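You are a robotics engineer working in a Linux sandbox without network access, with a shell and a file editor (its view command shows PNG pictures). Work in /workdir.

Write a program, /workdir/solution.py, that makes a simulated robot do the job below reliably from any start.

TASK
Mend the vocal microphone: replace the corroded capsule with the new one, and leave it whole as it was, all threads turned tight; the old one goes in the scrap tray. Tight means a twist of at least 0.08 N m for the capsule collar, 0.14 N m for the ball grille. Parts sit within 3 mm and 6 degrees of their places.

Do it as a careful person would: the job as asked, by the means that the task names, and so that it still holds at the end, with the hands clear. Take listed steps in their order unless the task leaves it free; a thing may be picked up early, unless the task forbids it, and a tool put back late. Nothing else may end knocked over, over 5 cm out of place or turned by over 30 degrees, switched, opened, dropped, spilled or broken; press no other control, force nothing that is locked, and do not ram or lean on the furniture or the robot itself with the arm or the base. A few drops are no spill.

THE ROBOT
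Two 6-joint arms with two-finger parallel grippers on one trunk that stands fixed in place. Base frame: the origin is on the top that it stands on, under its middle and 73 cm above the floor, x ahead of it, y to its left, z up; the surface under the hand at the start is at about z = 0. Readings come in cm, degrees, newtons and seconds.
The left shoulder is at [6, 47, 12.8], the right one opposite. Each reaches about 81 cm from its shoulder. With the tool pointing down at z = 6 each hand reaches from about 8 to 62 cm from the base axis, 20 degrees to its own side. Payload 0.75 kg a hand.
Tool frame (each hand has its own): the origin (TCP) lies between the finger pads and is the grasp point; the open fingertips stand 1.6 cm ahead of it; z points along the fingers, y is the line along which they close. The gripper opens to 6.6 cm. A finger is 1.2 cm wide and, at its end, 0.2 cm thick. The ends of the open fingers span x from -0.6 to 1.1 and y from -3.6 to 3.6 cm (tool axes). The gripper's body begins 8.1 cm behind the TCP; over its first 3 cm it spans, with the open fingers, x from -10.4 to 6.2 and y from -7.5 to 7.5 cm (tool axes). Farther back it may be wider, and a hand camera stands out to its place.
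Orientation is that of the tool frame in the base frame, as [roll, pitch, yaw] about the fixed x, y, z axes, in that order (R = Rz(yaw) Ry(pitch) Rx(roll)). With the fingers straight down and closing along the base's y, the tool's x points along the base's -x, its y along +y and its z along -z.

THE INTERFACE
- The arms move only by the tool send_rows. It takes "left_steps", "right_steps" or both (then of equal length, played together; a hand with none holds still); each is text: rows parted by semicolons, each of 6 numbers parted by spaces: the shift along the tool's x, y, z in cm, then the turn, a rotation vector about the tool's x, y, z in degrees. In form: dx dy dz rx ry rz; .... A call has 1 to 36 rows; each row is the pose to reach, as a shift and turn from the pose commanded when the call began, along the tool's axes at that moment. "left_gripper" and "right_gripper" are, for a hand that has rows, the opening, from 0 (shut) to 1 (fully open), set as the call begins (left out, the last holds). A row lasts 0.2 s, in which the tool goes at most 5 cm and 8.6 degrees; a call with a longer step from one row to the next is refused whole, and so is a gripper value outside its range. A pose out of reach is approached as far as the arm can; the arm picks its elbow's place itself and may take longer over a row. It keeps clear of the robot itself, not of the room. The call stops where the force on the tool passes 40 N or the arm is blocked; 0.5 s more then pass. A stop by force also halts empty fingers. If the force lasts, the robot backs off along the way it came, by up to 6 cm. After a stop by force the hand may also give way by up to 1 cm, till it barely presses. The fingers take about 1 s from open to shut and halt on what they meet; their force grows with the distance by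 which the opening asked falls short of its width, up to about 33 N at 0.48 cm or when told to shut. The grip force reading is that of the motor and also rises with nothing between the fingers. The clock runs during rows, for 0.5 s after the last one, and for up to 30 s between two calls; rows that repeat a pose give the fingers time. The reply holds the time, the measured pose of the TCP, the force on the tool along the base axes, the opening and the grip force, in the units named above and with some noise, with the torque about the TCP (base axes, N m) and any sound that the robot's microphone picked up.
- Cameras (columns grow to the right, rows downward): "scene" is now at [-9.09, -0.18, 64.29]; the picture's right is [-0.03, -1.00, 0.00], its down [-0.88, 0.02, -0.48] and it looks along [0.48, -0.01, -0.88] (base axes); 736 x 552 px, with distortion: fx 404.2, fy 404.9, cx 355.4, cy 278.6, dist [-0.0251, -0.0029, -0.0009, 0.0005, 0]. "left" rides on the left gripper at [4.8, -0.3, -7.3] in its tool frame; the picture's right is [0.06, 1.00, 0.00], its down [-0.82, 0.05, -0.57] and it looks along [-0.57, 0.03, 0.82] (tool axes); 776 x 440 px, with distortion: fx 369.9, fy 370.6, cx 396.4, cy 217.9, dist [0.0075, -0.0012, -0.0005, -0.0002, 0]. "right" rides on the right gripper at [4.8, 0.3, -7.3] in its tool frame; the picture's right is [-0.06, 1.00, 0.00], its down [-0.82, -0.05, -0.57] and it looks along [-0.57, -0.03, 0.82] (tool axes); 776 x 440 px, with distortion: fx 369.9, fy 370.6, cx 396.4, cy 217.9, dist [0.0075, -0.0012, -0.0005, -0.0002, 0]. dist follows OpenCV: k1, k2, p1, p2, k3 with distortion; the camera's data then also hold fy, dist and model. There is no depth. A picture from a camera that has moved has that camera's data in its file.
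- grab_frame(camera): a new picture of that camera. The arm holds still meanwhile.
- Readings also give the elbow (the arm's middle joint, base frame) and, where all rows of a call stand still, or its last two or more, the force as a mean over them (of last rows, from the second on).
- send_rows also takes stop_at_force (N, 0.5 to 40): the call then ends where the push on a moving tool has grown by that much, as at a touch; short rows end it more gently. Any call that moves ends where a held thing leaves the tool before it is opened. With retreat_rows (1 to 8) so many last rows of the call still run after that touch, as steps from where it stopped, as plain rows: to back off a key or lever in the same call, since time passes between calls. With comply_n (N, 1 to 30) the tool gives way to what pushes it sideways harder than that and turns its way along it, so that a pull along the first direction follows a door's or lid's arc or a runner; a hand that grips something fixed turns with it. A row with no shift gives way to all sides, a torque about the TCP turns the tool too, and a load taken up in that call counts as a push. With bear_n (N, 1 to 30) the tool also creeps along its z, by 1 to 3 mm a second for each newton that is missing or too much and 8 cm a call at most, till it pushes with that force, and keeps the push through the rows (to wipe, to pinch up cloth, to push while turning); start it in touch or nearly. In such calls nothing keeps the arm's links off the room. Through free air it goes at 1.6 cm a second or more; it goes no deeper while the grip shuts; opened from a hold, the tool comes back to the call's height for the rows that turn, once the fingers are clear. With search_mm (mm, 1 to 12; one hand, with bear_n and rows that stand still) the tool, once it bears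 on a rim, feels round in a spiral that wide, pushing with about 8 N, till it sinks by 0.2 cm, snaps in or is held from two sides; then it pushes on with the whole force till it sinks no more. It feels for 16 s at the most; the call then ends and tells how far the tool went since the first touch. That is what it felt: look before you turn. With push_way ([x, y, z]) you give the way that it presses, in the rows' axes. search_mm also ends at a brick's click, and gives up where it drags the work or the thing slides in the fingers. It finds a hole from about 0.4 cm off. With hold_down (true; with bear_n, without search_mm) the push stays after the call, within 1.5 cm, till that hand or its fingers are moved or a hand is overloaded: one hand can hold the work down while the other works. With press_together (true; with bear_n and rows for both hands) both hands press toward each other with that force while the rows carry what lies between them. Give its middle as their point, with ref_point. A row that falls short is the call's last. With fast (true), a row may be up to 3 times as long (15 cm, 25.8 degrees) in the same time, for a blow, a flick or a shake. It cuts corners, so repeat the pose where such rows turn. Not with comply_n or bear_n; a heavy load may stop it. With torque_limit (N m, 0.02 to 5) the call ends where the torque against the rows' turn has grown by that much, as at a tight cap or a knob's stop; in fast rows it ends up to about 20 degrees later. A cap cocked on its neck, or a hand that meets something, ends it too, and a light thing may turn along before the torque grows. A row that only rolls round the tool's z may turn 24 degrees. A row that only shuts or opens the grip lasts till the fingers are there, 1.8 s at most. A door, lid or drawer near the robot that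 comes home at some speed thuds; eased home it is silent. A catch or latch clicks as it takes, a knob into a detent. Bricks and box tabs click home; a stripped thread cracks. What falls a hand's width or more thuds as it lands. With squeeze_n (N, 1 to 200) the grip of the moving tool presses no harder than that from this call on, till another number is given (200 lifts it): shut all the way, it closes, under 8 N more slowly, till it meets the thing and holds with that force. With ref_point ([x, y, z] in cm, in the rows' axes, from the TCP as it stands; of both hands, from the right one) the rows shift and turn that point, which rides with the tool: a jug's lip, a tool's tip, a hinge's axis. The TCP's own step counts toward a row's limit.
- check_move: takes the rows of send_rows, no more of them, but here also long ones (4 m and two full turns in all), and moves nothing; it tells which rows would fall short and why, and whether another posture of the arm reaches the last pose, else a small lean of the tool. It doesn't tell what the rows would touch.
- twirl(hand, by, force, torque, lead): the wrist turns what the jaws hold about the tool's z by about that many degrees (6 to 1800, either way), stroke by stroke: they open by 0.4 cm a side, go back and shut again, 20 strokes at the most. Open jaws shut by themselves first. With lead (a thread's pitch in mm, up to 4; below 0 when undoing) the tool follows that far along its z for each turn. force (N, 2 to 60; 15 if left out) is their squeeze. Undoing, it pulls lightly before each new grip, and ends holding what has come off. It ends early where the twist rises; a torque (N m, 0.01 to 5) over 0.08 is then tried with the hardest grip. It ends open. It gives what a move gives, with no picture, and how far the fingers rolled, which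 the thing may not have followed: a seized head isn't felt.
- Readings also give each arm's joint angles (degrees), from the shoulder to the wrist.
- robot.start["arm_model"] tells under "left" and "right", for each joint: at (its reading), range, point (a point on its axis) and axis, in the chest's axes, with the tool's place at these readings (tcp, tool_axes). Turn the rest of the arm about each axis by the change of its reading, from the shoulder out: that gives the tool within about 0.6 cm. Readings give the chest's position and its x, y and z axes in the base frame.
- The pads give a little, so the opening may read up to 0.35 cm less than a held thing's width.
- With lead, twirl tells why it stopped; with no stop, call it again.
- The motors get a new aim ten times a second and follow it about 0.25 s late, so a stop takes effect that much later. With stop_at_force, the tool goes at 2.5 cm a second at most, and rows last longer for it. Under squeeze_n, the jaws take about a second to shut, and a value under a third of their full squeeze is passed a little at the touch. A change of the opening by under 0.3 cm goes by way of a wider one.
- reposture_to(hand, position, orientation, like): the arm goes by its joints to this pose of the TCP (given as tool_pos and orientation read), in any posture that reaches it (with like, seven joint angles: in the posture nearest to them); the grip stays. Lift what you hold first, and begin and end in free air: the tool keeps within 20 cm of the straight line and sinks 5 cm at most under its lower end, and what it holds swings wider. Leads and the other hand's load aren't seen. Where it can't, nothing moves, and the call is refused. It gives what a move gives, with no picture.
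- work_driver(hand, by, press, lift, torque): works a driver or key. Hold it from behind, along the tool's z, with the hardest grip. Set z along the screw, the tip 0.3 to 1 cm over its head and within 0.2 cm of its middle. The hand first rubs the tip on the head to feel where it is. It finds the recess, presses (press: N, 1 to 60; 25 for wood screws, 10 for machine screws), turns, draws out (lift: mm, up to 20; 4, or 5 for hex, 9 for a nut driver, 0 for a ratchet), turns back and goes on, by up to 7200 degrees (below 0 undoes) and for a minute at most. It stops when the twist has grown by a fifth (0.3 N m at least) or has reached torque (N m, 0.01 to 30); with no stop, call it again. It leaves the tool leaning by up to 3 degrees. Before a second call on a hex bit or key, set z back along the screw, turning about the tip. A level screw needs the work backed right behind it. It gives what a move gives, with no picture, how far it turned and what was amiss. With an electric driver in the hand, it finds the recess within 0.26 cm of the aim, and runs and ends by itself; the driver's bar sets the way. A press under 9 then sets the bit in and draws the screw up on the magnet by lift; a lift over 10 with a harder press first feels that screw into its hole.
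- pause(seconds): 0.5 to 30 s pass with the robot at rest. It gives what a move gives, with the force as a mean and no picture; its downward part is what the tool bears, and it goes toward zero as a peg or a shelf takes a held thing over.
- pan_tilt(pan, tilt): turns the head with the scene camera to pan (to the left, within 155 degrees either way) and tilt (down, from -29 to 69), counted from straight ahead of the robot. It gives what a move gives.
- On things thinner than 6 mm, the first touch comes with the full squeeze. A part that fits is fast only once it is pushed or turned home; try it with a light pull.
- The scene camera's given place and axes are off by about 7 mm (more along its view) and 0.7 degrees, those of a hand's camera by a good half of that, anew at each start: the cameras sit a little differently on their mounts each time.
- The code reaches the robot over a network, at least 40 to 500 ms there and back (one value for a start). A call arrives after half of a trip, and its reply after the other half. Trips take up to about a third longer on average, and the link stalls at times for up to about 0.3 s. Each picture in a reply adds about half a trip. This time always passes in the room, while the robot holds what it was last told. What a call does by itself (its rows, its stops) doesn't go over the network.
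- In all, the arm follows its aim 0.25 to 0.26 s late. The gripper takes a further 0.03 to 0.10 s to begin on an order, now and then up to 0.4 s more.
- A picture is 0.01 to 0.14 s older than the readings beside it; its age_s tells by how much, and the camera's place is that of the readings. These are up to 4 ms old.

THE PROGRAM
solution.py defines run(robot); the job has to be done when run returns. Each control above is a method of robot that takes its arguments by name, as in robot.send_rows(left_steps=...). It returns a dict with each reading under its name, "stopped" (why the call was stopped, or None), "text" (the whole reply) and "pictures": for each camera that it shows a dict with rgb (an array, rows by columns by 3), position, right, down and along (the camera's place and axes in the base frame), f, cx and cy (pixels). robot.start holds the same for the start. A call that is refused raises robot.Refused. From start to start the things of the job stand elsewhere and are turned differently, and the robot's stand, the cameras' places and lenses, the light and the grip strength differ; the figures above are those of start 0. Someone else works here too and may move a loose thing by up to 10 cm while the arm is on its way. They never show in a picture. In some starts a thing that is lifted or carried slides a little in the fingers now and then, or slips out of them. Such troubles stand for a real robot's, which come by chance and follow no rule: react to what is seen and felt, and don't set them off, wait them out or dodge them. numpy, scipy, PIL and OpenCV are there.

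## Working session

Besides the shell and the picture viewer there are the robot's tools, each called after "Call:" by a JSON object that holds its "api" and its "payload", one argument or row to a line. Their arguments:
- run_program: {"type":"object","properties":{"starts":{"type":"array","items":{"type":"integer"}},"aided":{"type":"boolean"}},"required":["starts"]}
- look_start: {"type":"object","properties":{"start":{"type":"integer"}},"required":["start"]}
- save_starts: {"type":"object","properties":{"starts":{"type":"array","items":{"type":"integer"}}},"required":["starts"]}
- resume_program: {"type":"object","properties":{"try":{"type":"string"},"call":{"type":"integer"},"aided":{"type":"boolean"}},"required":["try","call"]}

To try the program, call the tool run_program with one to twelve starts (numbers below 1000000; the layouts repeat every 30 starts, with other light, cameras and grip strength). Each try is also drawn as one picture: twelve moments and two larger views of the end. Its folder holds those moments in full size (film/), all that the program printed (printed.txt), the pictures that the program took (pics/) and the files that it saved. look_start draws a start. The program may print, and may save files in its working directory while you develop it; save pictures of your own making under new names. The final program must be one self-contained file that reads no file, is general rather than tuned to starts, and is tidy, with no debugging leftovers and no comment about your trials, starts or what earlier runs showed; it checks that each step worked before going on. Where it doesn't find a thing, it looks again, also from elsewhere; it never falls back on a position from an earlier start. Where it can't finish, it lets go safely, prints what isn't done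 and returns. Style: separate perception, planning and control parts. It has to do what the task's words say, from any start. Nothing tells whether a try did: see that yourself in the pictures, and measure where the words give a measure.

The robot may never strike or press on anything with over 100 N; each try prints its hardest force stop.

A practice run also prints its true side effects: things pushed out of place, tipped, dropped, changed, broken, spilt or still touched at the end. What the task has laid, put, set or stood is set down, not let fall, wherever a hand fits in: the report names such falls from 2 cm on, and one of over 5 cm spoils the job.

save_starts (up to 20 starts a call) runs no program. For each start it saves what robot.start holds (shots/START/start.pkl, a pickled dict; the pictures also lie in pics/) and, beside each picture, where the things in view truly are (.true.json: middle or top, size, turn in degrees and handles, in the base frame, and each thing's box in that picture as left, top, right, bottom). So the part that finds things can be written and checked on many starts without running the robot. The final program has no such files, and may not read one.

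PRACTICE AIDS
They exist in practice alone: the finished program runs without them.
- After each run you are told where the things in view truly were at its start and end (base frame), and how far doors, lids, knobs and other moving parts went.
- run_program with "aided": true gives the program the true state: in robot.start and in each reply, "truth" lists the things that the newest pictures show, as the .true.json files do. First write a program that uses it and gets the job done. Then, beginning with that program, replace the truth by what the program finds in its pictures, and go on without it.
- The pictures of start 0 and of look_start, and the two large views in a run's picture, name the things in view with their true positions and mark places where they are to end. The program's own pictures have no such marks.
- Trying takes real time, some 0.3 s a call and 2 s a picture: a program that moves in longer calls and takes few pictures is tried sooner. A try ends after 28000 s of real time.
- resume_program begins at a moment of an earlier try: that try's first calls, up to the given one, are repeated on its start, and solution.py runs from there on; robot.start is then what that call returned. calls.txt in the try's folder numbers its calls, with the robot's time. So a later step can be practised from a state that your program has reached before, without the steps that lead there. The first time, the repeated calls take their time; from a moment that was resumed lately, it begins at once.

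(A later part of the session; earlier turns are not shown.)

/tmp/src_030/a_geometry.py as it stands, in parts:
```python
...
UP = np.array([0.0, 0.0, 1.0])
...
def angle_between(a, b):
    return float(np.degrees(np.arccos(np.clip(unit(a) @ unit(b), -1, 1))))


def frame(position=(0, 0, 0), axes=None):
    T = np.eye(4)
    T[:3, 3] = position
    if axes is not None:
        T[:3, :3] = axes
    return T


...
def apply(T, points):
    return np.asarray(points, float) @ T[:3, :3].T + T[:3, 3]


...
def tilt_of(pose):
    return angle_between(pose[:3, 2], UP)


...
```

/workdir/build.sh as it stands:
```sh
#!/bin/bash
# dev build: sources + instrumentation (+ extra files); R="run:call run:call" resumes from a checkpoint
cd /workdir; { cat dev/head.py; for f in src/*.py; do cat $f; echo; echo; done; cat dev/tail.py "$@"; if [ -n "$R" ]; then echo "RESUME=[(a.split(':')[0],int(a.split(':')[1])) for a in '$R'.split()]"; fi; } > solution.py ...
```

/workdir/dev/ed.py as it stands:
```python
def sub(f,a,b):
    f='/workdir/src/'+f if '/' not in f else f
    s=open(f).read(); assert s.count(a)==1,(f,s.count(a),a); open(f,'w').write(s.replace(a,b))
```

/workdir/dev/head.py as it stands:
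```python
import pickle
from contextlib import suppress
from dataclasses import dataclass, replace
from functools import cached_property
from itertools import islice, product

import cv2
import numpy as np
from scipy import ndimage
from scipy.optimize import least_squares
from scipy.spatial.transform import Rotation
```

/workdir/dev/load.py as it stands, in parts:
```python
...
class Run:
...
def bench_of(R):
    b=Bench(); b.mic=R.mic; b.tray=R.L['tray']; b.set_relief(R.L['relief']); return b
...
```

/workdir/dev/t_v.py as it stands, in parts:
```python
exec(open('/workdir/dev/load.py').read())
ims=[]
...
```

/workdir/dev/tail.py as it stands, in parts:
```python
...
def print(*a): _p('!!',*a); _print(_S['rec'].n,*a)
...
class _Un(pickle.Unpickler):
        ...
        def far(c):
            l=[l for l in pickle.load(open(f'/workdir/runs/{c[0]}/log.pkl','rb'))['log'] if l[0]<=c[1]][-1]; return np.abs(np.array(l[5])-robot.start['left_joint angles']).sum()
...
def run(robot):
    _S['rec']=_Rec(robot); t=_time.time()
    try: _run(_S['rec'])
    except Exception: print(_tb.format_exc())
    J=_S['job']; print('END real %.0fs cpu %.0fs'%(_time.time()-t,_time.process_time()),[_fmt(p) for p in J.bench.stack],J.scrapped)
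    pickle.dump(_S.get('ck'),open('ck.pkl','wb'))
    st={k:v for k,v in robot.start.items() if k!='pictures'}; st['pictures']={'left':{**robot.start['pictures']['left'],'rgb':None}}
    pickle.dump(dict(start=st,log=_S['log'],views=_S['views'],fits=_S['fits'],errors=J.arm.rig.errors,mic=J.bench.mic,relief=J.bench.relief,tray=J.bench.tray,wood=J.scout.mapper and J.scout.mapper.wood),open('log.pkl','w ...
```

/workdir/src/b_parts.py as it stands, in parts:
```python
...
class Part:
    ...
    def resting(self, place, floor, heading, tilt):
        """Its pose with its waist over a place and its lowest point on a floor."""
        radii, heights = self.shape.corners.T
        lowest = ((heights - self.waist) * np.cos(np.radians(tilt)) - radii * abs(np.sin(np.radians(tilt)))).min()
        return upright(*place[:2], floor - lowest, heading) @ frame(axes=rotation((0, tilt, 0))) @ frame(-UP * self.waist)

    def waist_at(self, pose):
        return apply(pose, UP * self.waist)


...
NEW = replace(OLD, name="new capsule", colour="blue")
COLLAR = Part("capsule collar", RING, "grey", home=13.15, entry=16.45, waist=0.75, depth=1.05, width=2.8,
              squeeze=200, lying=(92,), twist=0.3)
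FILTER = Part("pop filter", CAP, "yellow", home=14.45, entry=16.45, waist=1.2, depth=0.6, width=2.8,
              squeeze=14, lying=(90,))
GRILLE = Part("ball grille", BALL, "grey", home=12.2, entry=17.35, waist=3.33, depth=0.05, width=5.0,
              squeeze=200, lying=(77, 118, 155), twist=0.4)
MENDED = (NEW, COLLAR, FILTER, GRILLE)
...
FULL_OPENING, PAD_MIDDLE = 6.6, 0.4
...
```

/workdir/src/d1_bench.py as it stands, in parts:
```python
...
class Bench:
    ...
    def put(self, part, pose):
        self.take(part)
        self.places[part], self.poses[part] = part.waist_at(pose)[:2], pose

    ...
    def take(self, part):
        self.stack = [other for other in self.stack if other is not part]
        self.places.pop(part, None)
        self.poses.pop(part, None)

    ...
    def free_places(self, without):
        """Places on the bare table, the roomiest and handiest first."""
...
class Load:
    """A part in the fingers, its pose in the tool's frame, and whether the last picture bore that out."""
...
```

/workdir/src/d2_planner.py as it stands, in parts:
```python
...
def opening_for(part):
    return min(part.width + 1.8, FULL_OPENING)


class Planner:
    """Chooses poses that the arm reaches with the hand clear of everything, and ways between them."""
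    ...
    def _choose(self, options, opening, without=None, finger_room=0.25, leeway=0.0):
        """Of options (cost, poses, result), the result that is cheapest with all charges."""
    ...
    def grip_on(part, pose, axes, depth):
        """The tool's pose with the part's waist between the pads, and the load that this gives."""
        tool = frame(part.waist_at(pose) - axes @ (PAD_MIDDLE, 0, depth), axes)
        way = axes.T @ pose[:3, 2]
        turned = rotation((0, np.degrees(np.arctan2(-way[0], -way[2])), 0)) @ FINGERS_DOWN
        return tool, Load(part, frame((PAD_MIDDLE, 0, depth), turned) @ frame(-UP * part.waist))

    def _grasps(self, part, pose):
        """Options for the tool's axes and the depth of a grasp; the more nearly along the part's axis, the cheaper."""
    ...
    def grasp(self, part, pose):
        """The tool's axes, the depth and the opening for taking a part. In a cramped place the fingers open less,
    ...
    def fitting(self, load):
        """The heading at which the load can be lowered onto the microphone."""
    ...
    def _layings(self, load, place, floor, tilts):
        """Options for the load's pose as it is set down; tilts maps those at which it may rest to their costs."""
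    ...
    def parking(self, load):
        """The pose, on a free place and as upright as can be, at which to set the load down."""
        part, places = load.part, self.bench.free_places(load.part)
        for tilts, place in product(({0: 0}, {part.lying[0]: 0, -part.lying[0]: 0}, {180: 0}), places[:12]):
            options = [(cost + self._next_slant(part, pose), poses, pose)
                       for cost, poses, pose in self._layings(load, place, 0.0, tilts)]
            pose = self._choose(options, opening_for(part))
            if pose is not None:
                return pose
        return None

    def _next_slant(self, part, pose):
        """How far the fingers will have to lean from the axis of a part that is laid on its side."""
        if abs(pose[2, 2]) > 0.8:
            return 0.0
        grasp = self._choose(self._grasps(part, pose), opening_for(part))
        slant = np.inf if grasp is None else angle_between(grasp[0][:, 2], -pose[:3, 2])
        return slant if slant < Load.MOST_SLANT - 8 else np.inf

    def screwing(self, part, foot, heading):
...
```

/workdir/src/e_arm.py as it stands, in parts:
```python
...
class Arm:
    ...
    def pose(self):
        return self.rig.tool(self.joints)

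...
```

```bash
cd /workdir && sed -i "s/st={k:v for k,v in robot.start.items() if k!='pictures'}; st\['pictures'\]={'left':{\*\*robot.start\['pictures'\]\['left'\],'rgb':None}}/s0=_S['rec'].start; st={k:v for k,v in s0.items() if k!='pictures'}; st['pictures']={'left':{**s0['pictures']['left'],'rgb':None}}/" dev/tail.py && grep -n "s0=" dev/tail.py; cat runs/038_start7/printed.txt | head -50; head -120 runs/038_start7/trace.txt | cut -c1-210
```

```text
125:    s0=_S['rec'].start; st={k:v for k,v in s0.items() if k!='pictures'}; st['pictures']={'left':{**s0['pictures']['left'],'rgb':None}}
resumed 032_start7 647 0.0
3293 Not done: the capsule collar isn't fitted; the pop filter isn't fitted; the ball grille isn't fitted
3293 END real 3510s cpu 685s ['new'] True
Traceback (most recent call last):
  File "solution.py", line 1956, in run
    st={k:v for k,v in robot.start.items() if k!='pictures'}; st['pictures']={'left':{**robot.start['pictures']['left'],'rgb':None}}
                                                                                        ~~~~~~~~~~~~~~~~~~~~~~~^^^^^^^^
KeyError: 'left'
 647 find collar
 647  _inspect collar [25.18  0.2 ]
 656  find_resting collar [19.62 -7.49  1.71]z[-0.57  0.82  0.06] sup 0.42 err[-14.51   0.41   1.05] tilt 87/180 3.9s
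 662  _inspect collar [45.5 26.5]
 670  find_resting collar [42.13 18.98  1.68]z[-0.75 -0.53  0.4 ] sup 0.39 err[ 7.87 26.    1.24] tilt 66/180 2.1s
 670  _inspect collar [41. 22.]
 674  find_resting collar [41.56 20.75  1.24]z[-0.32 -0.94  0.13] sup 0.46 err[ 7.59 27.51  0.62] tilt 82/180 2.3s
 674  _inspect collar [-10.5   2. ]
 674  sweep 0
 696  _inspect collar [31.  13.5]
 700  find_resting collar [27.94 16.05  2.19]z[ 0.75 -0.61  0.26] sup 0.30 err[-5.34 23.02  1.66] tilt 75/180 2.7s
 700  _inspect collar [34.5 -8. ]
 704  find_resting collar [34.08 -7.22  1.39]z[ 0.  0. -1.] sup 0.66 err[0.31 0.14 0.04] tilt 180/180 2.7s
 704 take collar
 704  pick collar [34.08 -7.22  1.39]z[ 0.  0. -1.]
 706   find_again collar [34.12 -7.24  1.38]z[ 0.  0. -1.] sup 0.64 err[0.35 0.12 0.04] tilt 180/180 0.2s
 716    creep 6.81->1.90 True err [ 0.02 -0.08 -0.02] F [-2.3  3.3  1.2] n 8
 721    creep 1.87->3.07 True err [ 0.01 -0.05  0.16] F [ 1.1 -1.6 -3.9] n 4
 724    creep 3.23->4.51 True err [0.   0.06 0.1 ] F [ 0.  -0.7 -2.9] n 3
 725   find_held collar [ 0.41 -0.13  0.37]z[0.31 0.01 0.95] sup 0.56 err[0.25 0.2  0.15] tilt 179/180 0.2s
 725 park collar@[ 0.41 -0.13  0.37]z[0.31 0.01 0.95]
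 725  parking -> [31.   -3.    1.29]z[ 0. -0. -1.] 0.1s
 725  set_down [31.   -3.    1.29]z[ 0. -0. -1.]
 727   find_held collar [ 0.41 -0.13  0.39]z[0.31 0.   0.95] sup 0.57 err[0.23 0.14 0.13] tilt 180/179 0.2s
 735    creep 5.83->2.49 True err [ 0.03 -0.02 -0.06] F [ 0.2 -1.3  2.6] n 6
 739    creep 2.42->1.29 False err [ 0.01 -0.14  0.6 ] F [-0.3 -2.5 10.8] n 4
 747    creep 1.90->7.58 True err [-0.06 -0.14  0.11] F [ 3.6 -8.7 -1.9] n 6
 748 take collar
 748  pick collar [31.   -3.    1.29]z[ 0. -0. -1.]
 750   find_again collar [31.09 -3.26  1.31]z[ 0. -0. -1.] sup 0.68 err[ 0.3   0.11 -0.03] tilt 180/180 0.2s
 759    creep 6.90->1.80 True err [-0.03  0.12  0.13] F [-4.9  8.1  0.9] n 7
 766    creep 1.73->2.93 True err [ 0.04 -0.08  0.28] F [ 3.7 -6.5 -2.3] n 4
 769    creep 3.20->4.49 True err [-0.04 -0.02  0.08] F [ 0.1 -2.6 -4.7] n 3
 770   find_held collar [ 0.49 -0.14  0.16]z[0.12 0.02 0.99] sup 0.54 err[0.21 0.21 0.23] tilt 179/180 0.5s
 770 park collar@[ 0.49 -0.14  0.16]z[0.12 0.02 0.99]
 770  parking -> [31.   -3.    1.29]z[ 0.  0. -1.] 0.5s
 770  set_down [31.   -3.    1.29]z[ 0.  0. -1.]
 772   find_held collar [ 0.48 -0.12  0.18]z[0.12 0.01 0.99] sup 0.46 err[0.21 0.11 0.22] tilt 179/179 0.6s
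 778    creep 5.64->2.22 True err [ 0.01  0.04 -0.03] F [-4.9 10.6 -0.3] n 5
 781    creep 2.19->1.02 False err [ 0.01 -0.08  0.68] F [-6.2 10.8  7.8] n 3
 790    creep 1.72->7.67 True err [-0.08 -0.11  0.49] F [-5.5 11.2 -1.5] n 7
 791 take collar
 791  pick collar [31.   -3.    1.29]z[ 0.  0. -1.]
 793   find_again collar [31.01 -3.2   1.29]z[ 0.  0. -1.] sup 0.66 err[ 0.31  0.07 -0.05] tilt 180/180 0.2s
 803    creep 6.75->1.78 True err [ 0.06  0.05 -0.05] F [-3.4  7.7  1.5] n 8
 808    creep 1.70->2.90 True err [-0.05 -0.1   0.19] F [ 2.  -5.4 -4.1] n 4
 811    creep 3.09->4.49 True err [-0.03  0.04  0.05] F [ 0.8 -0.4 -4.8] n 3
 812   find_held collar [ 0.57 -0.14  0.13]z[0.13 0.02 0.99] sup 0.56 err[0.22 0.24 0.24] tilt 178/180 0.5s
 812 park collar@[ 0.57 -0.14  0.13]z[0.13 0.02 0.99]
 812  parking -> [31.   -3.    1.29]z[ 0.  0. -1.] 0.3s
 812  set_down [31.   -3.    1.29]z[ 0.  0. -1.]
 814   find_held collar [ 0.54 -0.13  0.19]z[0.12 0.01 0.99] sup 0.45 err[0.15 0.11 0.13] tilt 179/179 0.4s
 820    creep 5.78->2.25 True err [-0.01 -0.05  0.07] F [ 0.8 -1.3  2. ] n 5
 824    creep 2.32->1.05 False err [ 0.12 -0.07  0.69] F [ 0.5 -0.1  7.1] n 4
 832    creep 1.85->7.81 True err [0.08 0.05 0.24] F [-2.5  6.6 -2.7] n 6
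 833 take collar
 833  pick collar [31.   -3.    1.29]z[ 0.  0. -1.]
 835   find_again collar [31.05 -3.18  1.29]z[ 0.  0. -1.] sup 0.66 err[ 0.26  0.09 -0.05] tilt 180/180 0.2s
 845    creep 6.79->1.78 True err [ 0.03  0.02 -0.04] F [-5.1  9.7  1.4] n 8
 850    creep 1.72->2.92 True err [-0.11  0.02  0.11] F [-0.3 -0.8 -3.3] n 4
 853    creep 3.03->4.48 True err [-0.01 -0.03 -0.03] F [ 1.2 -1.  -3.9] n 3
 854   find_held collar [ 0.65 -0.14  0.15]z[0.12 0.02 0.99] sup 0.54 err[0.2  0.19 0.22] tilt 178/180 0.5s
 854 park collar@[ 0.65 -0.14  0.15]z[0.12 0.02 0.99]
 854  parking -> [31.   -3.    1.29]z[ 0.  0. -1.] 0.5s
 854  set_down [31.   -3.    1.29]z[ 0.  0. -1.]
 856   find_held collar [ 0.63 -0.14  0.18]z[0.12 0.02 0.99] sup 0.45 err[0.18 0.13 0.15] tilt 179/179 0.5s
 862    creep 5.37->2.24 True err [0.04 0.02 0.06] F [ 1.1 -1.5  2.3] n 5
 864    creep 2.30->1.04 False err [-0.02  0.15  0.67] F [ 1.7 -4.2  7.5] n 2
 873    creep 1.75->7.70 True err [-0.   -0.08  0.38] F [-5.1 10.2 -2.1] n 7
 874 take collar
 874  pick collar [31.   -3.    1.29]z[ 0.  0. -1.]
 876   find_again collar [30.96 -2.89  1.3 ]z[ 0.  0. -1.] sup 0.65 err[ 0.25  0.08 -0.04] tilt 180/180 0.2s
 888    creep 6.96->1.79 True err [-0.    0.03 -0.05] F [-5.3  9.4  2.9] n 8
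 893    creep 1.72->2.92 True err [-0.   -0.09  0.07] F [ 1.8 -4.3 -3.3] n 4
 896    creep 2.98->4.49 True err [-0.03  0.04  0.1 ] F [ 0.  -1.1 -3.9] n 3
 897   find_held collar [ 0.52 -0.14  0.15]z[0.12 0.02 0.99] sup 0.55 err[0.21 0.22 0.27] tilt 179/180 0.6s
 897 park collar@[ 0.52 -0.14  0.15]z[0.12 0.02 0.99]
 897  parking -> [31.   -3.    1.29]z[ 0.  0. -1.] 0.5s
 897  set_down [31.   -3.    1.29]z[ 0.  0. -1.]
 899   find_held collar [ 0.51 -0.12  0.15]z[0.12 0.   0.99] sup 0.47 err[0.15 0.09 0.18] tilt 178/179 0.5s
 906    creep 5.43->2.21 True err [0.05 0.01 0.04] F [ 2.9 -4.2  1. ] n 5
 909    creep 2.25->1.01 False err [ 0.02 -0.01  0.7 ] F [ 2.5 -7.6  6.4] n 3
 917    creep 1.82->7.77 True err [-0.03 -0.08 -0.05] F [-5.1 11.5 -1.4] n 6
 918 take collar
 918  pick collar [31.   -3.    1.29]z[ 0.  0. -1.]
 920   find_again collar [31.01 -3.08  1.31]z[ 0.  0. -1.] sup 0.66 err[ 0.32  0.09 -0.04] tilt 180/180 0.2s
 930    creep 6.80->1.79 True err [ 0.07 -0.23  0.02] F [-1.2  0.6  2. ] n 8
 935    creep 1.72->2.92 True err [-0.02  0.01 -0.09] F [-0.4  1.  -5.2] n 3
 938    creep 2.84->4.49 True err [ 0.02 -0.02  0.11] F [ 0.5 -0.3 -3.9] n 3
 939   find_held collar [ 0.61 -0.14  0.17]z[0.12 0.02 0.99] sup 0.54 err[0.14 0.19 0.26] tilt 179/180 0.6s
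 939 park collar@[ 0.61 -0.14  0.17]z[0.12 0.02 0.99]
 939  parking -> [31.   -3.    1.29]z[ 0.  0. -1.] 0.5s
 939  set_down [31.   -3.    1.29]z[ 0.  0. -1.]
 941   find_held collar [ 0.6  -0.12  0.15]z[0.12 0.01 0.99] sup 0.47 err[0.15 0.16 0.23] tilt 179/179 0.5s
 948    creep 5.42->2.21 True err [-0.12 -0.07  0.11] F [ 0.2 -1.6  0.6] n 5
 952    creep 2.32->1.01 False err [-0.06 -0.06  0.72] F [-3.1  5.7  8.9] n 4
 961    creep 1.72->7.68 True err [-0.15 -0.12  0.06] F [ 1.5 -2.  -3.4] n 7
 962 take collar
 962  pick collar [31.   -3.    1.29]z[ 0.  0. -1.]
 964   find_again collar [30.9  -3.12  1.31]z[ 0.  0. -1.] sup 0.67 err[ 0.21  0.15 -0.03] tilt 180/180 0.2s
 975    creep 6.68->1.80 True err [-0.04 -0.06  0.14] F [ 0.  -1.   1.6] n 7
 981    creep 1.75->2.95 True err [-0.03 -0.03  0.15] F [-0.2 -0.7 -3.5] n 4
 984    creep 3.09->4.49 True err [ 0.02 -0.04  0.07] F [ 0.3 -1.  -4.1] n 3
 985   find_held collar [ 0.53 -0.13  0.17]z[0.12 0.01 0.99] sup 0.56 err[0.2  0.2  0.23] tilt 179/180 0.3s
 985 park collar@[ 0.53 -0.13  0.17]z[0.12 0.01 0.99]
 985  parking -> [31.   -3.    1.29]z[ 0.  0. -1.] 0.4s
 985  set_down [31.   -3.    1.29]z[ 0.  0. -1.]
 987   find_held collar [ 0.52 -0.12  0.15]z[0.13 0.   0.99] sup 0.47 err[0.18 0.1  0.25] tilt 179/179 0.5s
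 994    creep 5.64->2.21 True err [ 0.03  0.03 -0.05] F [ 1.  -1.9 -1.8] n 5
 997    creep 2.16->1.01 False err [ 0.12 -0.06  0.71] F [ 2.9 -7.   9. ] n 3
1005    creep 1.73->7.68 True err [-0.07 -0.07 -0.12] F [ 1.1 -2.3 -3.8] n 6
1006 take collar
1006  pick collar [31.   -3.    1.29]z[ 0.  0. -1.]
1008   find_again collar [31.1  -3.11  1.3 ]z[ 0.  0. -1.] sup 0.65  0.2s
1019    creep 6.66->1.78 True err [ 0.05 -0.03 -0.06] F [-4.6  9.6  1.7] n 8
1022    creep 1.71->2.91 True err [ 0.   -0.07  0.02] F [  6.6 -12.1  -1.1] n 2
1025    creep 2.93->4.49 True err [ 0.05 -0.03  0.34] F [-3.6  5.6 -2.3] n 3
1026   find_held collar [ 0.61 -0.14  0.16]z[0.12 0.02 0.99] sup 0.55 err[0.17 0.19 0.2 ] tilt 179/179 0.3s
1026 park collar@[ 0.61 -0.14  0.16]z[0.12 0.02 0.99]
1026  parking -> [31.   -3.    1.29]z[ 0.  0. -1.] 0.4s
```

```bash
cd /workdir && cat dev/ed.py && python3 - <<'E'
import sys; sys.path.insert(0,'dev')
from ed import sub
sub('d2_planner.py','''        """The tool's pose with the part's waist between the pads, and the load that this gives."""
        tool = frame(part.waist_at(pose) - axes @ (PAD_MIDDLE, 0, depth), axes)
''','''        """The tool's pose with the part's waist between the pads, and the load that this gives.
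        A low part that stands on its head is held higher, so that the fingers can lean and tip it over."""
        waist = UP * (part.waist if pose[2, 2] > -0.8 else min(part.waist, part.shape.height - 1.0))
        tool = frame(apply(pose, waist) - axes @ (PAD_MIDDLE, 0, depth), axes)
''')
sub('d2_planner.py','turned) @ frame(-UP * part.waist))','turned) @ frame(-waist))')
E
cat dev/load.py; R="032_start7:647" ./build.sh
```

```text
def sub(f,a,b):
    f='/workdir/src/'+f if '/' not in f else f
    s=open(f).read(); assert s.count(a)==1,(f,s.count(a),a); open(f,'w').write(s.replace(a,b))
import glob,os,time,sys
for _f in ['/workdir/dev/head.py']+sorted(glob.glob('/workdir/src/*.py')): exec(compile(open(_f).read(),_f,'exec'))
np.set_printoptions(precision=2,suppress=True,linewidth=200)
def load(path,rig=None):
    d=pickle.load(open(path if path.endswith('pkl') else path+'/log.pkl','rb')); rig=rig or Rig(d['start']); views=[]; last=d['start']
    for i,(n,k,r,tag) in enumerate(d['log']):
        if n=='grab_frame':
            if 'left' not in r['pictures']: continue
            p=dict(r['pictures']['left']); p['rgb']=cv2.imdecode(p['rgb'],1)
            v=View(p,rig,np.array(last['left_joint angles'])[Chain.JOINTS],last['left_gripper_width']); v.tag=tag; v.call=i+1; v.truth={t['name']:t for t in r.get('truth',[])}; views.append(v)
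        elif 'left_tool_pos' in r: last=r
    return d,rig,views
def show(ims,cols,name='v.png',sc=1):
    ims=[cv2.resize(a,None,fx=sc,fy=sc,interpolation=cv2.INTER_AREA) if sc!=1 else a for a in ims]
    while len(ims)%cols: ims.append(ims[0]*0)
    cv2.imwrite('/workdir/dev/'+name,np.vstack([np.hstack(ims[i:i+cols]) for i in range(0,len(ims),cols)])[:,:,::-1])
def overlay(v,items,size=200,zoom=2,text='',centre=None):
    "items: (shape,pose[,others])"
    O=[Outline(v,*it) for it in items]; allp=np.concatenate([o.pixels for o in O])
    c=centre if centre is not None else (np.array(v.size)/2 if not len(allp) else (allp.min(0)+allp.max(0))/2)
    M=np.array([[zoom,0,zoom*(size/2-c[0])],[0,zoom,zoom*(size/2-c[1])]]); a=cv2.warpAffine(v.rgb,M,(int(size*zoom),)*2,flags=cv2.INTER_CUBIC)
    for o in O:
        if not len(o.points): continue
        s=o.snap(2)
        for p,w in zip(o.pixels@M[:,:2].T+M[:,2],s): cv2.circle(a,tuple(int(x*8) for x in p),7,(0,255,0) if w>.4 else (255,0,255),-1,cv2.LINE_AA,3)
    cv2.putText(a,text,(4,16),0,.5,(0,255,255),1); return a
import json
def load_pic(path,rig,width,q=None):
    j=json.load(open(path.replace('.png','.json'))); j['rgb']=cv2.imread(path)[:,:,::-1].copy()
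    return View(j,rig,np.array([69,10,80,0,90,60.]) if q is None else q,width)
PARTS={p.name:p for p in (OLD,NEW,COLLAR,FILTER,GRILLE)}
class Run:
        s.path=path; s.L=pickle.load(open(path+'/log.pkl','rb')); s.rig=Rig(s.L['start']); s.rig.set_errors(s.L['errors']); s.mic=s.L['mic']; s.fits=s.L['fits']; s._v={}
    def view(s,i):
        if i not in s._v:
            m=s.L['views'][i]; f=sorted(glob.glob(s.path+'/pics/*_left.png'),key=lambda n:int(os.path.basename(n).split('_')[0]))[i-len(s.L['views'])]
            v=View({**m['pic'],'rgb':cv2.imread(f)[:,:,::-1].copy()},s.rig,m['joints'],m['width']); v.truth=m['truth']; v.call=m['call']; s._v[i]=v
        return s._v[i]
def bench_of(R):
    b=Bench(); b.mic=R.mic; b.tray=R.L['tray']; b.set_relief(R.L['relief']); return b
def joints_at(R,n):
    l=[l for l in R.L['log'] if l[0]<=n][-1]; return np.array(l[5])[Chain.JOINTS]
```

```bash
cd /workdir && cat > dev/t_chain.py <<'E'
exec(open('/workdir/dev/load.py').read())
R=Run('runs/'+sys.argv[1]); rng=np.random.default_rng(int(sys.argv[2]))
for part,k in ((NEW,0),(COLLAR,1),(FILTER,2),(GRILLE,3)):
  for tilt in (180,*part.lying):
    for trial in range(3):
        b=bench_of(R); b.stack=list(MENDED[:k]); P=Planner(R.rig,b); places=b.free_places(part); place=places[rng.integers(len(places))]
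        pose=part.resting(place,0,rng.uniform(0,360),tilt); out=[]; t=time.process_time()
        for n in range(5):
            b.put(part,pose); g=P.grasp(part,pose)
            if g is None: out.append('NOGRASP'); break
            tool,load=P.grip_on(part,pose,*g[:2]); load.seen=True; b.take(part); out.append('s%.0f'%load.slant)
            if load.fit_to_mount and P.fitting(load) is not None: out.append('ok'); break
            pose=P.parking(load)
            if pose is None: out.append('NOPARK'); break
            out.append('t%.0f'%tilt_of(pose))
        print(part.name,tilt,place,out,'%.0fs'%(time.process_time()-t),flush=True)
E
nproc; (timeout 550 python3 dev/t_chain.py 031_start25 1 > /tmp/c1.txt 2>&1 &  timeout 550 python3 dev/t_chain.py 031_start17 2 > /tmp/c2.txt 2>&1; wait); cat /tmp/c1.txt /tmp/c2.txt
```

```text
2
new capsule 180 [ 9. 28.] ['s132', 't94', 's52', 'ok'] 27s
new capsule 180 [-6. 18.] ['s132', 't94', 's52', 'ok'] 24s
new capsule 180 [22. 37.] ['s132', 't94', 's52', 'ok'] 30s
new capsule 94 [26. 41.] ['s106', 't94', 's46', 'ok'] 16s
new capsule 94 [ 9. 24.] ['s88', 't94', 's46', 'ok'] 15s
new capsule 94 [22. 37.] ['s106', 't94', 's64', 'ok'] 16s
capsule collar 180 [ 9. 17.] ['s132', 't92', 's50', 'ok'] 11s
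capsule collar 180 [13. 18.] ['s132', 't92', 's50', 'ok'] 11s
capsule collar 180 [22. 37.] ['s132', 't92', 's50', 'ok'] 11s
capsule collar 92 [19. 25.] ['s80', 't92', 's44', 'ok'] 6s
capsule collar 92 [10. 20.] ['s44', 'ok'] 0s
capsule collar 92 [22. 27.] ['s80', 't92', 's44', 'ok'] 6s
pop filter 180 [23. 40.] ['s132', 't90', 's66', 'ok'] 9s
pop filter 180 [ 7. 21.] ['s132', 't90', 's66', 'ok'] 8s
pop filter 180 [23. 15.] ['s132', 't90', 's66', 'ok'] 8s
pop filter 90 [15. 25.] ['s54', 'ok'] 0s
pop filter 90 [-14.  12.] ['s60', 'ok'] 0s
pop filter 90 [26. 41.] ['s90', 't90', 's48', 'ok'] 7s
ball grille 180 [ 2. 26.] ['s132', 't180', 's132', 't180', 's132', 't180', 's132', 't180', 's132', 't180'] 231s
new capsule 180 [-5. 22.] ['s132', 't94', 's64', 'ok'] 17s
new capsule 180 [ 7. 21.] ['s132', 't94', 's64', 'ok'] 18s
new capsule 180 [11. 28.] ['s132', 't94', 's64', 'ok'] 18s
new capsule 94 [13. 22.] ['s76', 't94', 's52', 'ok'] 17s
new capsule 94 [28. 40.] ['s46', 'ok'] 0s
new capsule 94 [26. 24.] ['s64', 'ok'] 1s
capsule collar 180 [22. 26.] ['s132', 't92', 's62', 'ok'] 10s
capsule collar 180 [-1. 20.] ['s132', 't92', 's62', 'ok'] 10s
capsule collar 180 [19. 35.] ['s132', 't92', 's62', 'ok'] 10s
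capsule collar 92 [ 2. 19.] ['s50', 'ok'] 0s
capsule collar 92 [15. 26.] ['s44', 'ok'] 0s
capsule collar 92 [ 1. 23.] ['s62', 'ok'] 0s
pop filter 180 [21. 29.] ['s132', 't90', 's54', 'ok'] 9s
pop filter 180 [21. 29.] ['s132', 't90', 's54', 'ok'] 9s
pop filter 180 [ 7. 28.] ['s132', 't90', 's54', 'ok'] 10s
pop filter 90 [17. 30.] ['s54', 'ok'] 0s
pop filter 90 [13. 32.] ['s42', 'ok'] 0s
pop filter 90 [32.  8.] ['s78', 't90', 's42', 'ok'] 9s
ball grille 180 [31.  5.] ['s144', 't180', 's138', 't180', 's138', 't180', 's138', 't180', 's138', 't180'] 5s
ball grille 180 [16. 33.] ['s132', 't180', 's138', 't180', 's138', 't180', 's138', 't180', 's138', 't180'] 67s
ball grille 180 [24. 40.] ['s132', 't180', 's138', 't180', 's138', 't180', 's138', 't180', 's138', 't180'] 62s
ball grille 77 [22. 26.] ['s47', 'ok'] 0s
ball grille 77 [28. 28.] ['s41', 'ok'] 0s
ball grille 77 [25. 37.] ['s77', 't77', 's35', 'ok'] 5s
ball grille 118 [20. 32.] ['s70', 'ok'] 0s
ball grille 118 [17. 30.] ['s76', 't77', 's29', 'ok'] 5s
ball grille 118 [22. 26.] ['s70', 'ok'] 0s
ball grille 155 [ 2. 19.] ['s107', 't77', 's47', 'ok'] 5s
ball grille 155 [ 8. 17.] ['s107', 't77', 's47', 'ok'] 5s
ball grille 155 [-5. 22.] ['s131', 't77', 's53', 'ok'] 5s
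```

```bash
cd /workdir && python3 - <<'E'
import sys; sys.path.insert(0,'dev')
from ed import sub
sub('d2_planner.py','''        for tilts, place in product(({0: 0}, {part.lying[0]: 0, -part.lying[0]: 0}, {180: 0}), places[:12]):
            options = [(cost + self._next_slant(part, pose), poses, pose)
                       for cost, poses, pose in self._layings(load, place, 0.0, tilts)]
''','''        for tilt, place in product((0, *part.lying, 180), places[:12]):
            options = [(cost + self._next_slant(part, pose), poses, pose)
                       for cost, poses, pose in self._layings(load, place, 0.0, {tilt: 0, -tilt: 0})]
''')
E
sed -e 's/((NEW,0),(COLLAR,1),(FILTER,2),(GRILLE,3))/((GRILLE,3),)/; s/(180,\*part.lying)/(180,)/' dev/t_chain.py > /tmp/t_chain2.py; timeout 500 python3 /tmp/t_chain2.py 031_start17 2; R="032_start7:647" ./build.sh
```

```text
(no output)
```

Call:
{"api": "resume_program", "payload": {
  "try": "032_start7",
  "call": 647,
  "aided": true
}}

```text
start 7: the program ran to its end; ended at 2356 s after 700 calls; force stops 0; side effects: none; picture: runs/039_start7/film.png
truly, at the start (base frame, cm): new capsule middle [12.6, 16.5, 2.0], turned 77.0 degrees; ball grille middle [19.8, 0.0, 15.1], turned -90.0 degrees; scrap tray top [24.0, -10.9, 0.4], turned -54.0 degrees; extra long block middle [40.8, -35.5, 5.3], turned -91.0 degrees; diffuser leaflet middle [56.7, -52.0, 13.3], turned -90.0 degrees; short block middle [32.8, -35.5, 1.5], turned -91.0 degrees; diffuser frame middle [27.3, -52.0, 1.6], turned -90.0 degrees; long block middle [24.8, -35.5, 4.0], turned -83.0 degrees; extra long block middle [32.8, -27.5, 5.3], turned -85.0 degrees; microphone leaflet middle [49.1, 1.5, 13.3], turned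 -92.0 degrees; capsule stand middle [16.8, 13.0, 1.3], turned -90.0 degrees; short block middle [40.8, -27.5, 1.5], turned -94.0 degrees; long block middle [24.8, -27.5, 4.0], turned -94.0 degrees; short block middle [16.8, -35.5, 1.5], turned -83.0 degrees; medium block middle [16.8, -27.5, 2.8], turned -88.0 degrees; scrap tray middle [24.0, -10.9, 1.4], turned -54.0 degrees
truly, at the end (base frame, cm): ball grille middle [19.8, 0.0, 15.1], turned 102.0 degrees; corroded capsule middle [23.4, -7.9, 1.4], turned 159.0 degrees; scrap tray top [24.0, -11.0, 0.4], turned -54.0 degrees; capsule stand middle [16.7, 13.2, 1.3], turned -89.0 degrees; extra long block middle [40.8, -35.5, 5.3], turned -91.0 degrees; diffuser leaflet middle [56.7, -52.0, 13.3], turned -90.0 degrees; short block middle [32.8, -35.5, 1.5], turned -91.0 degrees; diffuser frame middle [27.3, -52.0, 1.6], turned -90.0 degrees; long block middle [24.8, -35.5, 4.0], turned -83.0 degrees; extra long block middle [32.8, -27.5, 5.3], turned -85.0 degrees; short block middle [40.8, -27.5, 1.5], turned -94.0 degrees; long block middle [24.8, -27.5, 4.0], turned -94.0 degrees; short block middle [16.8, -35.5, 1.5], turned -83.0 degrees; microphone leaflet middle [49.2, 1.4, 13.3], turned -92.0 degrees; medium block middle [16.8, -27.5, 2.8], turned -88.0 degrees; scrap tray middle [24.0, -11.0, 1.4], turned -54.0 degrees
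resumed 032_start7 647 0.0
739 Setback: the capsule collar can't be reached
981 Setback: the pop filter isn't where it was
1103 Setback: the ball grille isn't where it was
1347 The microphone is mended and the corroded capsule is in the scrap tray.
1347 END real 1364s cpu 400s ['new', 'collar', 'filter', 'grille'] True
```

```bash
cd /workdir && grep -v "creep\|roll" runs/039_start7/trace.txt | cut -c1-190 | sed -n 14,110p
```

```text
 704  find_resting collar [41.59 21.98  1.7 ]z[-0.07 -1.    0.01] sup 0.42 err[ 7.78 28.7   1.01] tilt 89/180 2.4s
 704  sweep 15
 726  _inspect collar [31.  13.5]
 730  find_resting collar [27.18 14.85  2.94]z[ 0.97 -0.19  0.14] sup 0.25 err[-5.96 22.09  2.33] tilt 82/180 3.5s
 730  _inspect collar [  8.  -13.5]
 735  _inspect collar [40.5 20.5]
 739  find_resting collar [41.59 21.98  1.72]z[-0.08 -1.    0.02] sup 0.42 err[ 7.77 28.7   1.03] tilt 89/180 3.7s
 739 take collar
 739  pick collar [41.06 21.66  0.88]z[-0.27 -0.96  0.12]
 739 !! Setback: the capsule collar can't be reached
 739 recover
 742 find collar
 742  _inspect collar [40.86 20.95]
 746  find_resting collar [41.03 21.48  2.06]z[ 0.55  0.78 -0.28] sup 0.42 err[ 7.61 29.35  1.18] tilt 107/180 2.5s
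 752  _inspect collar [18.5  4. ]
 756  find_resting collar [18.69  5.36  1.26]z[-0.02 -1.    0.07] sup 0.32 err[-15.09  12.08   0.61] tilt 86/180 3.3s
 760  _inspect collar [41.  20.5]
 765  find_resting collar [41.38 21.24  2.41]z[-0.04  1.    0.06] sup 0.38 err[ 7.59 29.24  1.74] tilt 87/180 3.2s
 765  _inspect collar [33.5 -9. ]
 769  find_resting collar [34.1  -7.22  1.39]z[ 0.  0. -1.] sup 0.65 err[0.33 0.15 0.05] tilt 180/180 3.3s
 769 take collar
 769  pick collar [34.1  -7.22  1.39]z[ 0.  0. -1.]
 771   find_again collar [34.13 -7.21  1.36]z[ 0.  0. -1.] sup 0.54 err[0.36 0.15 0.02] tilt 180/180 0.2s
 790   find_held collar [ 0.49 -0.11  0.76]z[0.59 0.01 0.81] sup 0.54 err[0.28 0.2  0.1 ] tilt 180/180 0.5s
 790 park collar@[ 0.49 -0.11  0.76]z[0.59 0.01 0.81]
 790  parking -> [25.   16.    1.29]z[-0.  0. -1.] 59.5s
 790  set_down [25.   16.    1.29]z[-0.  0. -1.]
 792   find_held collar [ 0.47 -0.13  0.85]z[ 0.6  -0.01  0.8 ] sup 0.53 err[-0.03  0.08  0.03] tilt 179/179 0.5s
 812 take collar
 812  pick collar [25.   16.    1.29]z[-0.  0. -1.]
 814   find_again collar [25.31 15.31  1.33]z[-0.  0. -1.] sup 0.53  0.2s
 833   find_held collar [ 0.48 -0.1   0.53]z[0.74 0.01 0.67] sup 0.66 err[0.01 0.19 0.21] tilt 180/179 0.3s
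 833 park collar@[ 0.48 -0.1   0.53]z[0.74 0.01 0.67]
 833  parking -> [25.53 16.53  1.4 ]z[-0.71 -0.71 -0.03] 16.5s
 833  set_down [25.53 16.53  1.4 ]z[-0.71 -0.71 -0.03]
 835   find_held collar [ 0.53 -0.11  0.49]z[0.76 0.   0.65] sup 0.47 err[-0.03  0.07  0.26] tilt 91/91 0.6s
 853 take collar
 853  pick collar [25.53 16.53  1.4 ]z[-0.71 -0.71 -0.03]
 855   find_again collar [26.16 15.77  1.4 ]z[-0.68 -0.73 -0.01] sup 0.47 err[-0.02  0.1  -0.01] tilt 91/90 0.1s
 873   find_held collar [-0.21 -0.11  1.24]z[ 0.81 -0.01 -0.58] sup 0.50 err[-0.03  0.12  0.14] tilt 90/90 0.5s
 873 fitting -> 30 0.2s
 873 fit collar 30
 873  slide_on 30 [-0.  0.]
 875   find_held collar [-0.23 -0.11  1.29]z[ 0.81 -0.01 -0.59] sup 0.80 err[ 0.09 -0.1  -0.07] tilt 0/0 0.2s
 875   find_handle [0. 0.]
 902 secure collar
 906  find_on_microphone collar [18.45 -0.54 13.47]z[-0.01  0.01  1.  ] sup 0.63 err[ 0.07 -0.14  0.02] tilt 1/0 0.3s
 906  tighten collar 13.47
 948   STOP stopped in row 23 (left hand): the torque grew by the amount asked; the commanded pose is now the measured one
 958   STOP stopped in row 2 (left hand): the torque grew by the amount asked; the commanded pose is now the measured one
 975   twists [-0.06, 0.14, 0.16, 0.16, 0.09, 0.13, 0.17, 0.19, 0.15, 0.13, 0.23, 0.3, 0.34]
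 979  find_on_microphone collar [18.43 -0.53 13.2 ]z[0.01 0.01 1.  ] sup 0.67 err[ 0.05 -0.12  0.05] tilt 1/0 0.3s
 979 take filter
 979  pick filter [24.82  1.72  1.5 ]z[-1.   -0.07 -0.01]
 981   find_again filter [24.59  1.83  1.52]z[-1.   -0.05 -0.02] sup 0.20 err[ 0.02 -2.81  0.09] tilt 91/90 0.2s
 981 !! Setback: the pop filter isn't where it was
 981 recover
 991 find filter
 991  _inspect filter [23.63  1.63]
 995  find_resting filter [24.65  4.65  1.52]z[-1.   -0.06 -0.02] sup 0.52 err[ 0.08 -0.    0.09] tilt 91/90 2.9s
 995 take filter
 995  pick filter [24.65  4.65  1.52]z[-1.   -0.06 -0.02]
 997   find_again filter [24.72  4.62  1.49]z[-1.   -0.06 -0.02] sup 0.62 err[ 0.15 -0.02  0.06] tilt 91/90 0.1s
1016   find_held filter [-0.78 -0.13  0.41]z[ 0.99 -0.    0.1 ] sup 0.69 err[0.11 0.05 0.09] tilt 90/90 0.2s
1016 park filter@[-0.78 -0.13  0.41]z[ 0.99 -0.    0.1 ]
1016  parking -> [31.31 -3.16  1.4 ]z[-0.26  0.97  0.  ] 21.7s
1016  set_down [31.31 -3.16  1.4 ]z[-0.26  0.97  0.  ]
1018   find_held filter [-0.8  -0.13  0.49]z[1.   0.01 0.08] sup 0.76 err[0.16 0.1  0.09] tilt 90/92 0.2s
1041 take filter
1041  pick filter [31.31 -3.16  1.4 ]z[-0.26  0.97  0.  ]
1043   find_again filter [31.39 -3.26  1.43]z[-0.26  0.97 -0.01] sup 0.70 err[0.29 0.21 0.01] tilt 91/90 0.2s
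1062   find_held filter [ 1.26 -0.1   0.95]z[-0.91 -0.01 -0.41] sup 0.74 err[0.21 0.24 0.08] tilt 90/90 0.2s
1062 fitting -> -90 0.0s
1062 fit filter -90
1062  slide_on -90 [0. 0.]
1065   find_held filter [ 1.21 -0.11  1.03]z[-0.91 -0.01 -0.41] sup 0.73 err[ 0.08 -0.08 -0.02] tilt 1/2 0.3s
1065   find_handle [0. 0.]
1097 secure filter
1101  find_on_microphone filter [18.41 -0.42 14.5 ]z[-0.01  0.    1.  ] sup 0.68 err[ 0.02 -0.12  0.05] tilt 0/0 0.2s
1101 take grille
1101  pick grille [29.  7.  0.]z[0. 0. 1.]
1103   find_again grille [29.57  8.08 -0.01]z[0. 0. 1.] sup 0.03 err[-1.61 -4.65  0.02] tilt 0/0 0.4s
1103 !! Setback: the ball grille isn't where it was
1103 recover
1114 find grille
1114  _inspect grille [29.  7.]
1122  find_resting grille [31.14 12.91  0.17]z[0. 0. 1.] sup 0.42 err[-0.03  0.19  0.2 ] tilt 0/0 18.4s
1128  _inspect grille [31. 13.]
1132  find_resting grille [31.15 12.91  0.16]z[0. 0. 1.] sup 0.43 err[-0.02  0.19  0.19] tilt 0/0 17.1s
1132  _inspect grille [41. 19.]
1136  find_resting grille [39.48 19.18  2.7 ]z[ 1.   -0.06 -0.02] sup 0.23 err[11.23  6.29 -0.27] tilt 91/0 19.7s
1136  _inspect grille [ 39.  -12.5]
1136  sweep 0
1158  _inspect grille [31.5 12.5]
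1162  find_resting grille [31.14 12.93  0.18]z[0. 0. 1.] sup 0.45 err[-0.04  0.2   0.21] tilt 0/0 16.7s
1162  _inspect grille [40.5 19.5]
1166  find_resting grille [39.37 18.91  0.88]z[ 0.8  -0.05  0.59] sup 0.26 err[10.55  6.05 -0.28] tilt 54/0 21.5s
```

```bash
cd /workdir && python3 - <<'E'
import sys; sys.path.insert(0,'dev')
from ed import sub
sub('d2_planner.py','''        grasp = self._choose(self._grasps(part, pose), opening_for(part))
        slant = np.inf if grasp is None else angle_between(grasp[0][:, 2], -pose[:3, 2])
        return slant if slant < Load.MOST_SLANT - 8 else np.inf
''','''        options = [(cost, poses, slant) for cost, poses, (axes, _) in self._grasps(part, pose)
                   if (slant := angle_between(axes[:, 2], -pose[:3, 2])) < Load.MOST_SLANT - 8]
        slant = self._choose(options, opening_for(part))
        return np.inf if slant is None else slant
''')
E
timeout 500 python3 /tmp/t_chain2.py 031_start17 2
```

```text
ball grille 180 [-5. 22.] ['s132', 't155', 's131', 't155', 's131', 't155', 's131', 't155', 's131', 't155'] 374s
```

```bash
cd /workdir && python3 - <<'E'
import sys; sys.path.insert(0,'dev')
from ed import sub
sub('d2_planner.py','''            options = [(cost + self._next_slant(part, pose), poses, pose)
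''','''            options = [(cost + (self._next_slant(load, pose) if tilt in part.lying else 0), poses, pose)
''')
sub('d2_planner.py','''    def _next_slant(self, part, pose):
        """How far the fingers will have to lean from the axis of a part that is laid on its side."""
        if abs(pose[2, 2]) > 0.8:
            return 0.0
        options = [(cost, poses, slant) for cost, poses, (axes, _) in self._grasps(part, pose)
                   if (slant := angle_between(axes[:, 2], -pose[:3, 2])) < Load.MOST_SLANT - 8]
        slant = self._choose(options, opening_for(part))
''','''    def _next_slant(self, load, pose):
        """How far the fingers will lean from the load's axis when they take it anew from a pose; infinite if that is no gain."""
        most = max(Load.MOST_SLANT - 8, load.slant - 40)
        options = [(cost, poses, slant) for cost, poses, (axes, _) in self._grasps(load.part, pose)
                   if (slant := angle_between(axes[:, 2], -pose[:3, 2])) < most]
        slant = self._choose(options, opening_for(load.part))
''')
E
(timeout 550 python3 dev/t_chain.py 031_start25 1 > /tmp/c1.txt 2>&1 &  timeout 550 python3 /tmp/t_chain2.py 031_start17 2 > /tmp/c2.txt 2>&1; wait); cat /tmp/c1.txt /tmp/c2.txt
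```

```text
new capsule 180 [ 9. 28.] ['s132', 't94', 's70', 'ok'] 14s
new capsule 180 [-6. 18.] ['s132', 't94', 's70', 'ok'] 12s
new capsule 180 [22. 37.] ['s132', 't94', 's70', 'ok'] 12s
new capsule 94 [26. 41.] ['s106', 't94', 's76', 't94', 's46', 'ok'] 18s
new capsule 94 [ 9. 24.] ['s88', 't94', 's46', 'ok'] 8s
new capsule 94 [22. 37.] ['s106', 't94', 's76', 't94', 's46', 'ok'] 16s
capsule collar 180 [ 9. 17.] ['s132', 't92', 's68', 'ok'] 6s
capsule collar 180 [13. 18.] ['s132', 't92', 's68', 'ok'] 7s
capsule collar 180 [22. 37.] ['s132', 't92', 's68', 'ok'] 7s
capsule collar 92 [19. 25.] ['s80', 't92', 's44', 'ok'] 5s
capsule collar 92 [10. 20.] ['s44', 'ok'] 0s
capsule collar 92 [22. 27.] ['s80', 't92', 's44', 'ok'] 5s
pop filter 180 [23. 40.] ['s132', 't90', 's66', 'ok'] 7s
pop filter 180 [ 7. 21.] ['s132', 't90', 's66', 'ok'] 10s
pop filter 180 [23. 15.] ['s132', 't90', 's66', 'ok'] 11s
pop filter 90 [15. 25.] ['s54', 'ok'] 0s
pop filter 90 [-14.  12.] ['s60', 'ok'] 0s
pop filter 90 [26. 41.] ['s90', 't90', 's48', 'ok'] 8s
ball grille 180 [ 2. 26.] ['s132', 't118', 's94', 't77', 's47', 'ok'] 58s
ball grille 180 [ 9. 24.] ['s132', 't118', 's94', 't77', 's47', 'ok'] 56s
ball grille 180 [24. 12.] ['s132', 't118', 's94', 't77', 's47', 'ok'] 55s
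ball grille 77 [-6. 18.] ['s29', 'ok'] 0s
ball grille 77 [22. 27.] ['s29', 'ok'] 0s
ball grille 77 [-13.  18.] ['s29', 'ok'] 0s
ball grille 118 [16. 28.] ['s70', 'ok'] 0s
ball grille 118 [17. 18.] ['s70', 'ok'] 0s
ball grille 118 [ 6. 25.] ['s70', 'ok'] 0s
ball grille 155 [23. 15.] ['s155', 't118', 's88', 't77', 's47', 'ok'] 9s
ball grille 155 [12. 23.] ['s143', 't118', 's88', 't77', 's47', 'ok'] 9s
ball grille 155 [-9. 17.] ['s131', 't118', 's94', 't77', 's47', 'ok'] 53s
ball grille 180 [-5. 22.] ['s132', 't118', 's106', 't77', 's47', 'ok'] 79s
ball grille 180 [ 7. 21.] ['s132', 't118', 's106', 't77', 's47', 'ok'] 80s
ball grille 180 [11. 28.] ['s132', 't118', 's106', 't77', 's47', 'ok'] 79s
```

```bash
cd /workdir && python3 - <<'E'
import sys; sys.path.insert(0,'dev')
from ed import sub
sub('d2_planner.py','(self._next_slant(load, pose) if tilt in part.lying else 0)','(self._next_slant(part, pose) if tilt in part.lying else 0)')
sub('d2_planner.py','''    def _next_slant(self, load, pose):
        """How far the fingers will lean from the load's axis when they take it anew from a pose; infinite if that is no gain."""
        most = max(Load.MOST_SLANT - 8, load.slant - 40)
        options = [(cost, poses, slant) for cost, poses, (axes, _) in self._grasps(load.part, pose)
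                   if (slant := angle_between(axes[:, 2], -pose[:3, 2])) < most]
        slant = self._choose(options, opening_for(load.part))
''','''    def _next_slant(self, part, pose):
        """How far the fingers will lean from the axis of a lying part when they take it anew; infinite if too far."""
        most = max(Load.MOST_SLANT - 8, tilt_of(pose) - 27)
        options = [(cost, poses, slant) for cost, poses, (axes, _) in self._grasps(part, pose)
                   if (slant := angle_between(axes[:, 2], -pose[:3, 2])) < most]
        slant = self._choose(options, opening_for(part))
''')
E
(timeout 560 python3 dev/t_chain.py 031_start25 1 > /tmp/c1.txt 2>&1 &  timeout 560 python3 /tmp/t_chain2.py 031_start17 2 > /tmp/c2.txt 2>&1; wait); cat /tmp/c1.txt /tmp/c2.txt
```

```text
new capsule 180 [ 9. 28.] ['s132', 't94', 's76', 't94', 's46', 'ok'] 14s
new capsule 180 [-6. 18.] ['s132', 't94', 's76', 't94', 's46', 'ok'] 14s
new capsule 180 [22. 37.] ['s132', 't94', 's76', 't94', 's46', 'ok'] 14s
new capsule 94 [26. 41.] ['s106', 't94', 's76', 't94', 's46', 'ok'] 15s
new capsule 94 [ 9. 24.] ['s88', 't94', 's46', 'ok'] 7s
new capsule 94 [22. 37.] ['s106', 't94', 's76', 't94', 's46', 'ok'] 15s
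capsule collar 180 [ 9. 17.] ['s132', 't92', 's74', 'ok'] 7s
capsule collar 180 [13. 18.] ['s132', 't92', 's74', 'ok'] 6s
capsule collar 180 [22. 37.] ['s132', 't92', 's74', 'ok'] 6s
capsule collar 92 [19. 25.] ['s80', 't92', 's44', 'ok'] 5s
capsule collar 92 [10. 20.] ['s44', 'ok'] 0s
capsule collar 92 [22. 27.] ['s80', 't92', 's44', 'ok'] 5s
pop filter 180 [23. 40.] ['s132', 't90', 's72', 'ok'] 10s
pop filter 180 [ 7. 21.] ['s132', 't90', 's72', 'ok'] 8s
pop filter 180 [23. 15.] ['s132', 't90', 's72', 'ok'] 9s
pop filter 90 [15. 25.] ['s54', 'ok'] 0s
pop filter 90 [-14.  12.] ['s60', 'ok'] 0s
pop filter 90 [26. 41.] ['s90', 't90', 's48', 'ok'] 9s
ball grille 180 [ 2. 26.] ['s132', 't118', 's94', 't77', 's47', 'ok'] 74s
ball grille 180 [ 9. 24.] ['s132', 't118', 's94', 't77', 's47', 'ok'] 66s
ball grille 180 [24. 12.] ['s132', 't118', 's94', 't77', 's47', 'ok'] 67s
ball grille 77 [-6. 18.] ['s29', 'ok'] 0s
ball grille 77 [22. 27.] ['s29', 'ok'] 0s
ball grille 77 [-13.  18.] ['s29', 'ok'] 0s
ball grille 118 [16. 28.] ['s70', 'ok'] 0s
ball grille 118 [17. 18.] ['s70', 'ok'] 0s
ball grille 118 [ 6. 25.] ['s70', 'ok'] 0s
ball grille 155 [23. 15.] ['s155', 't118', 's88', 't77', 's47', 'ok'] 15s
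ball grille 155 [12. 23.] ['s143', 't118', 's94', 't77', 's47', 'ok'] 12s
ball grille 155 [-9. 17.] ['s131', 't118', 's94', 't77', 's47', 'ok'] 59s
ball grille 180 [-5. 22.] ['s132', 't118', 's106', 't77', 's47', 'ok'] 65s
ball grille 180 [ 7. 21.] ['s132', 't118', 's106', 't77', 's47', 'ok'] 76s
ball grille 180 [11. 28.] ['s132', 't118', 's106', 't77', 's47', 'ok'] 89s
```

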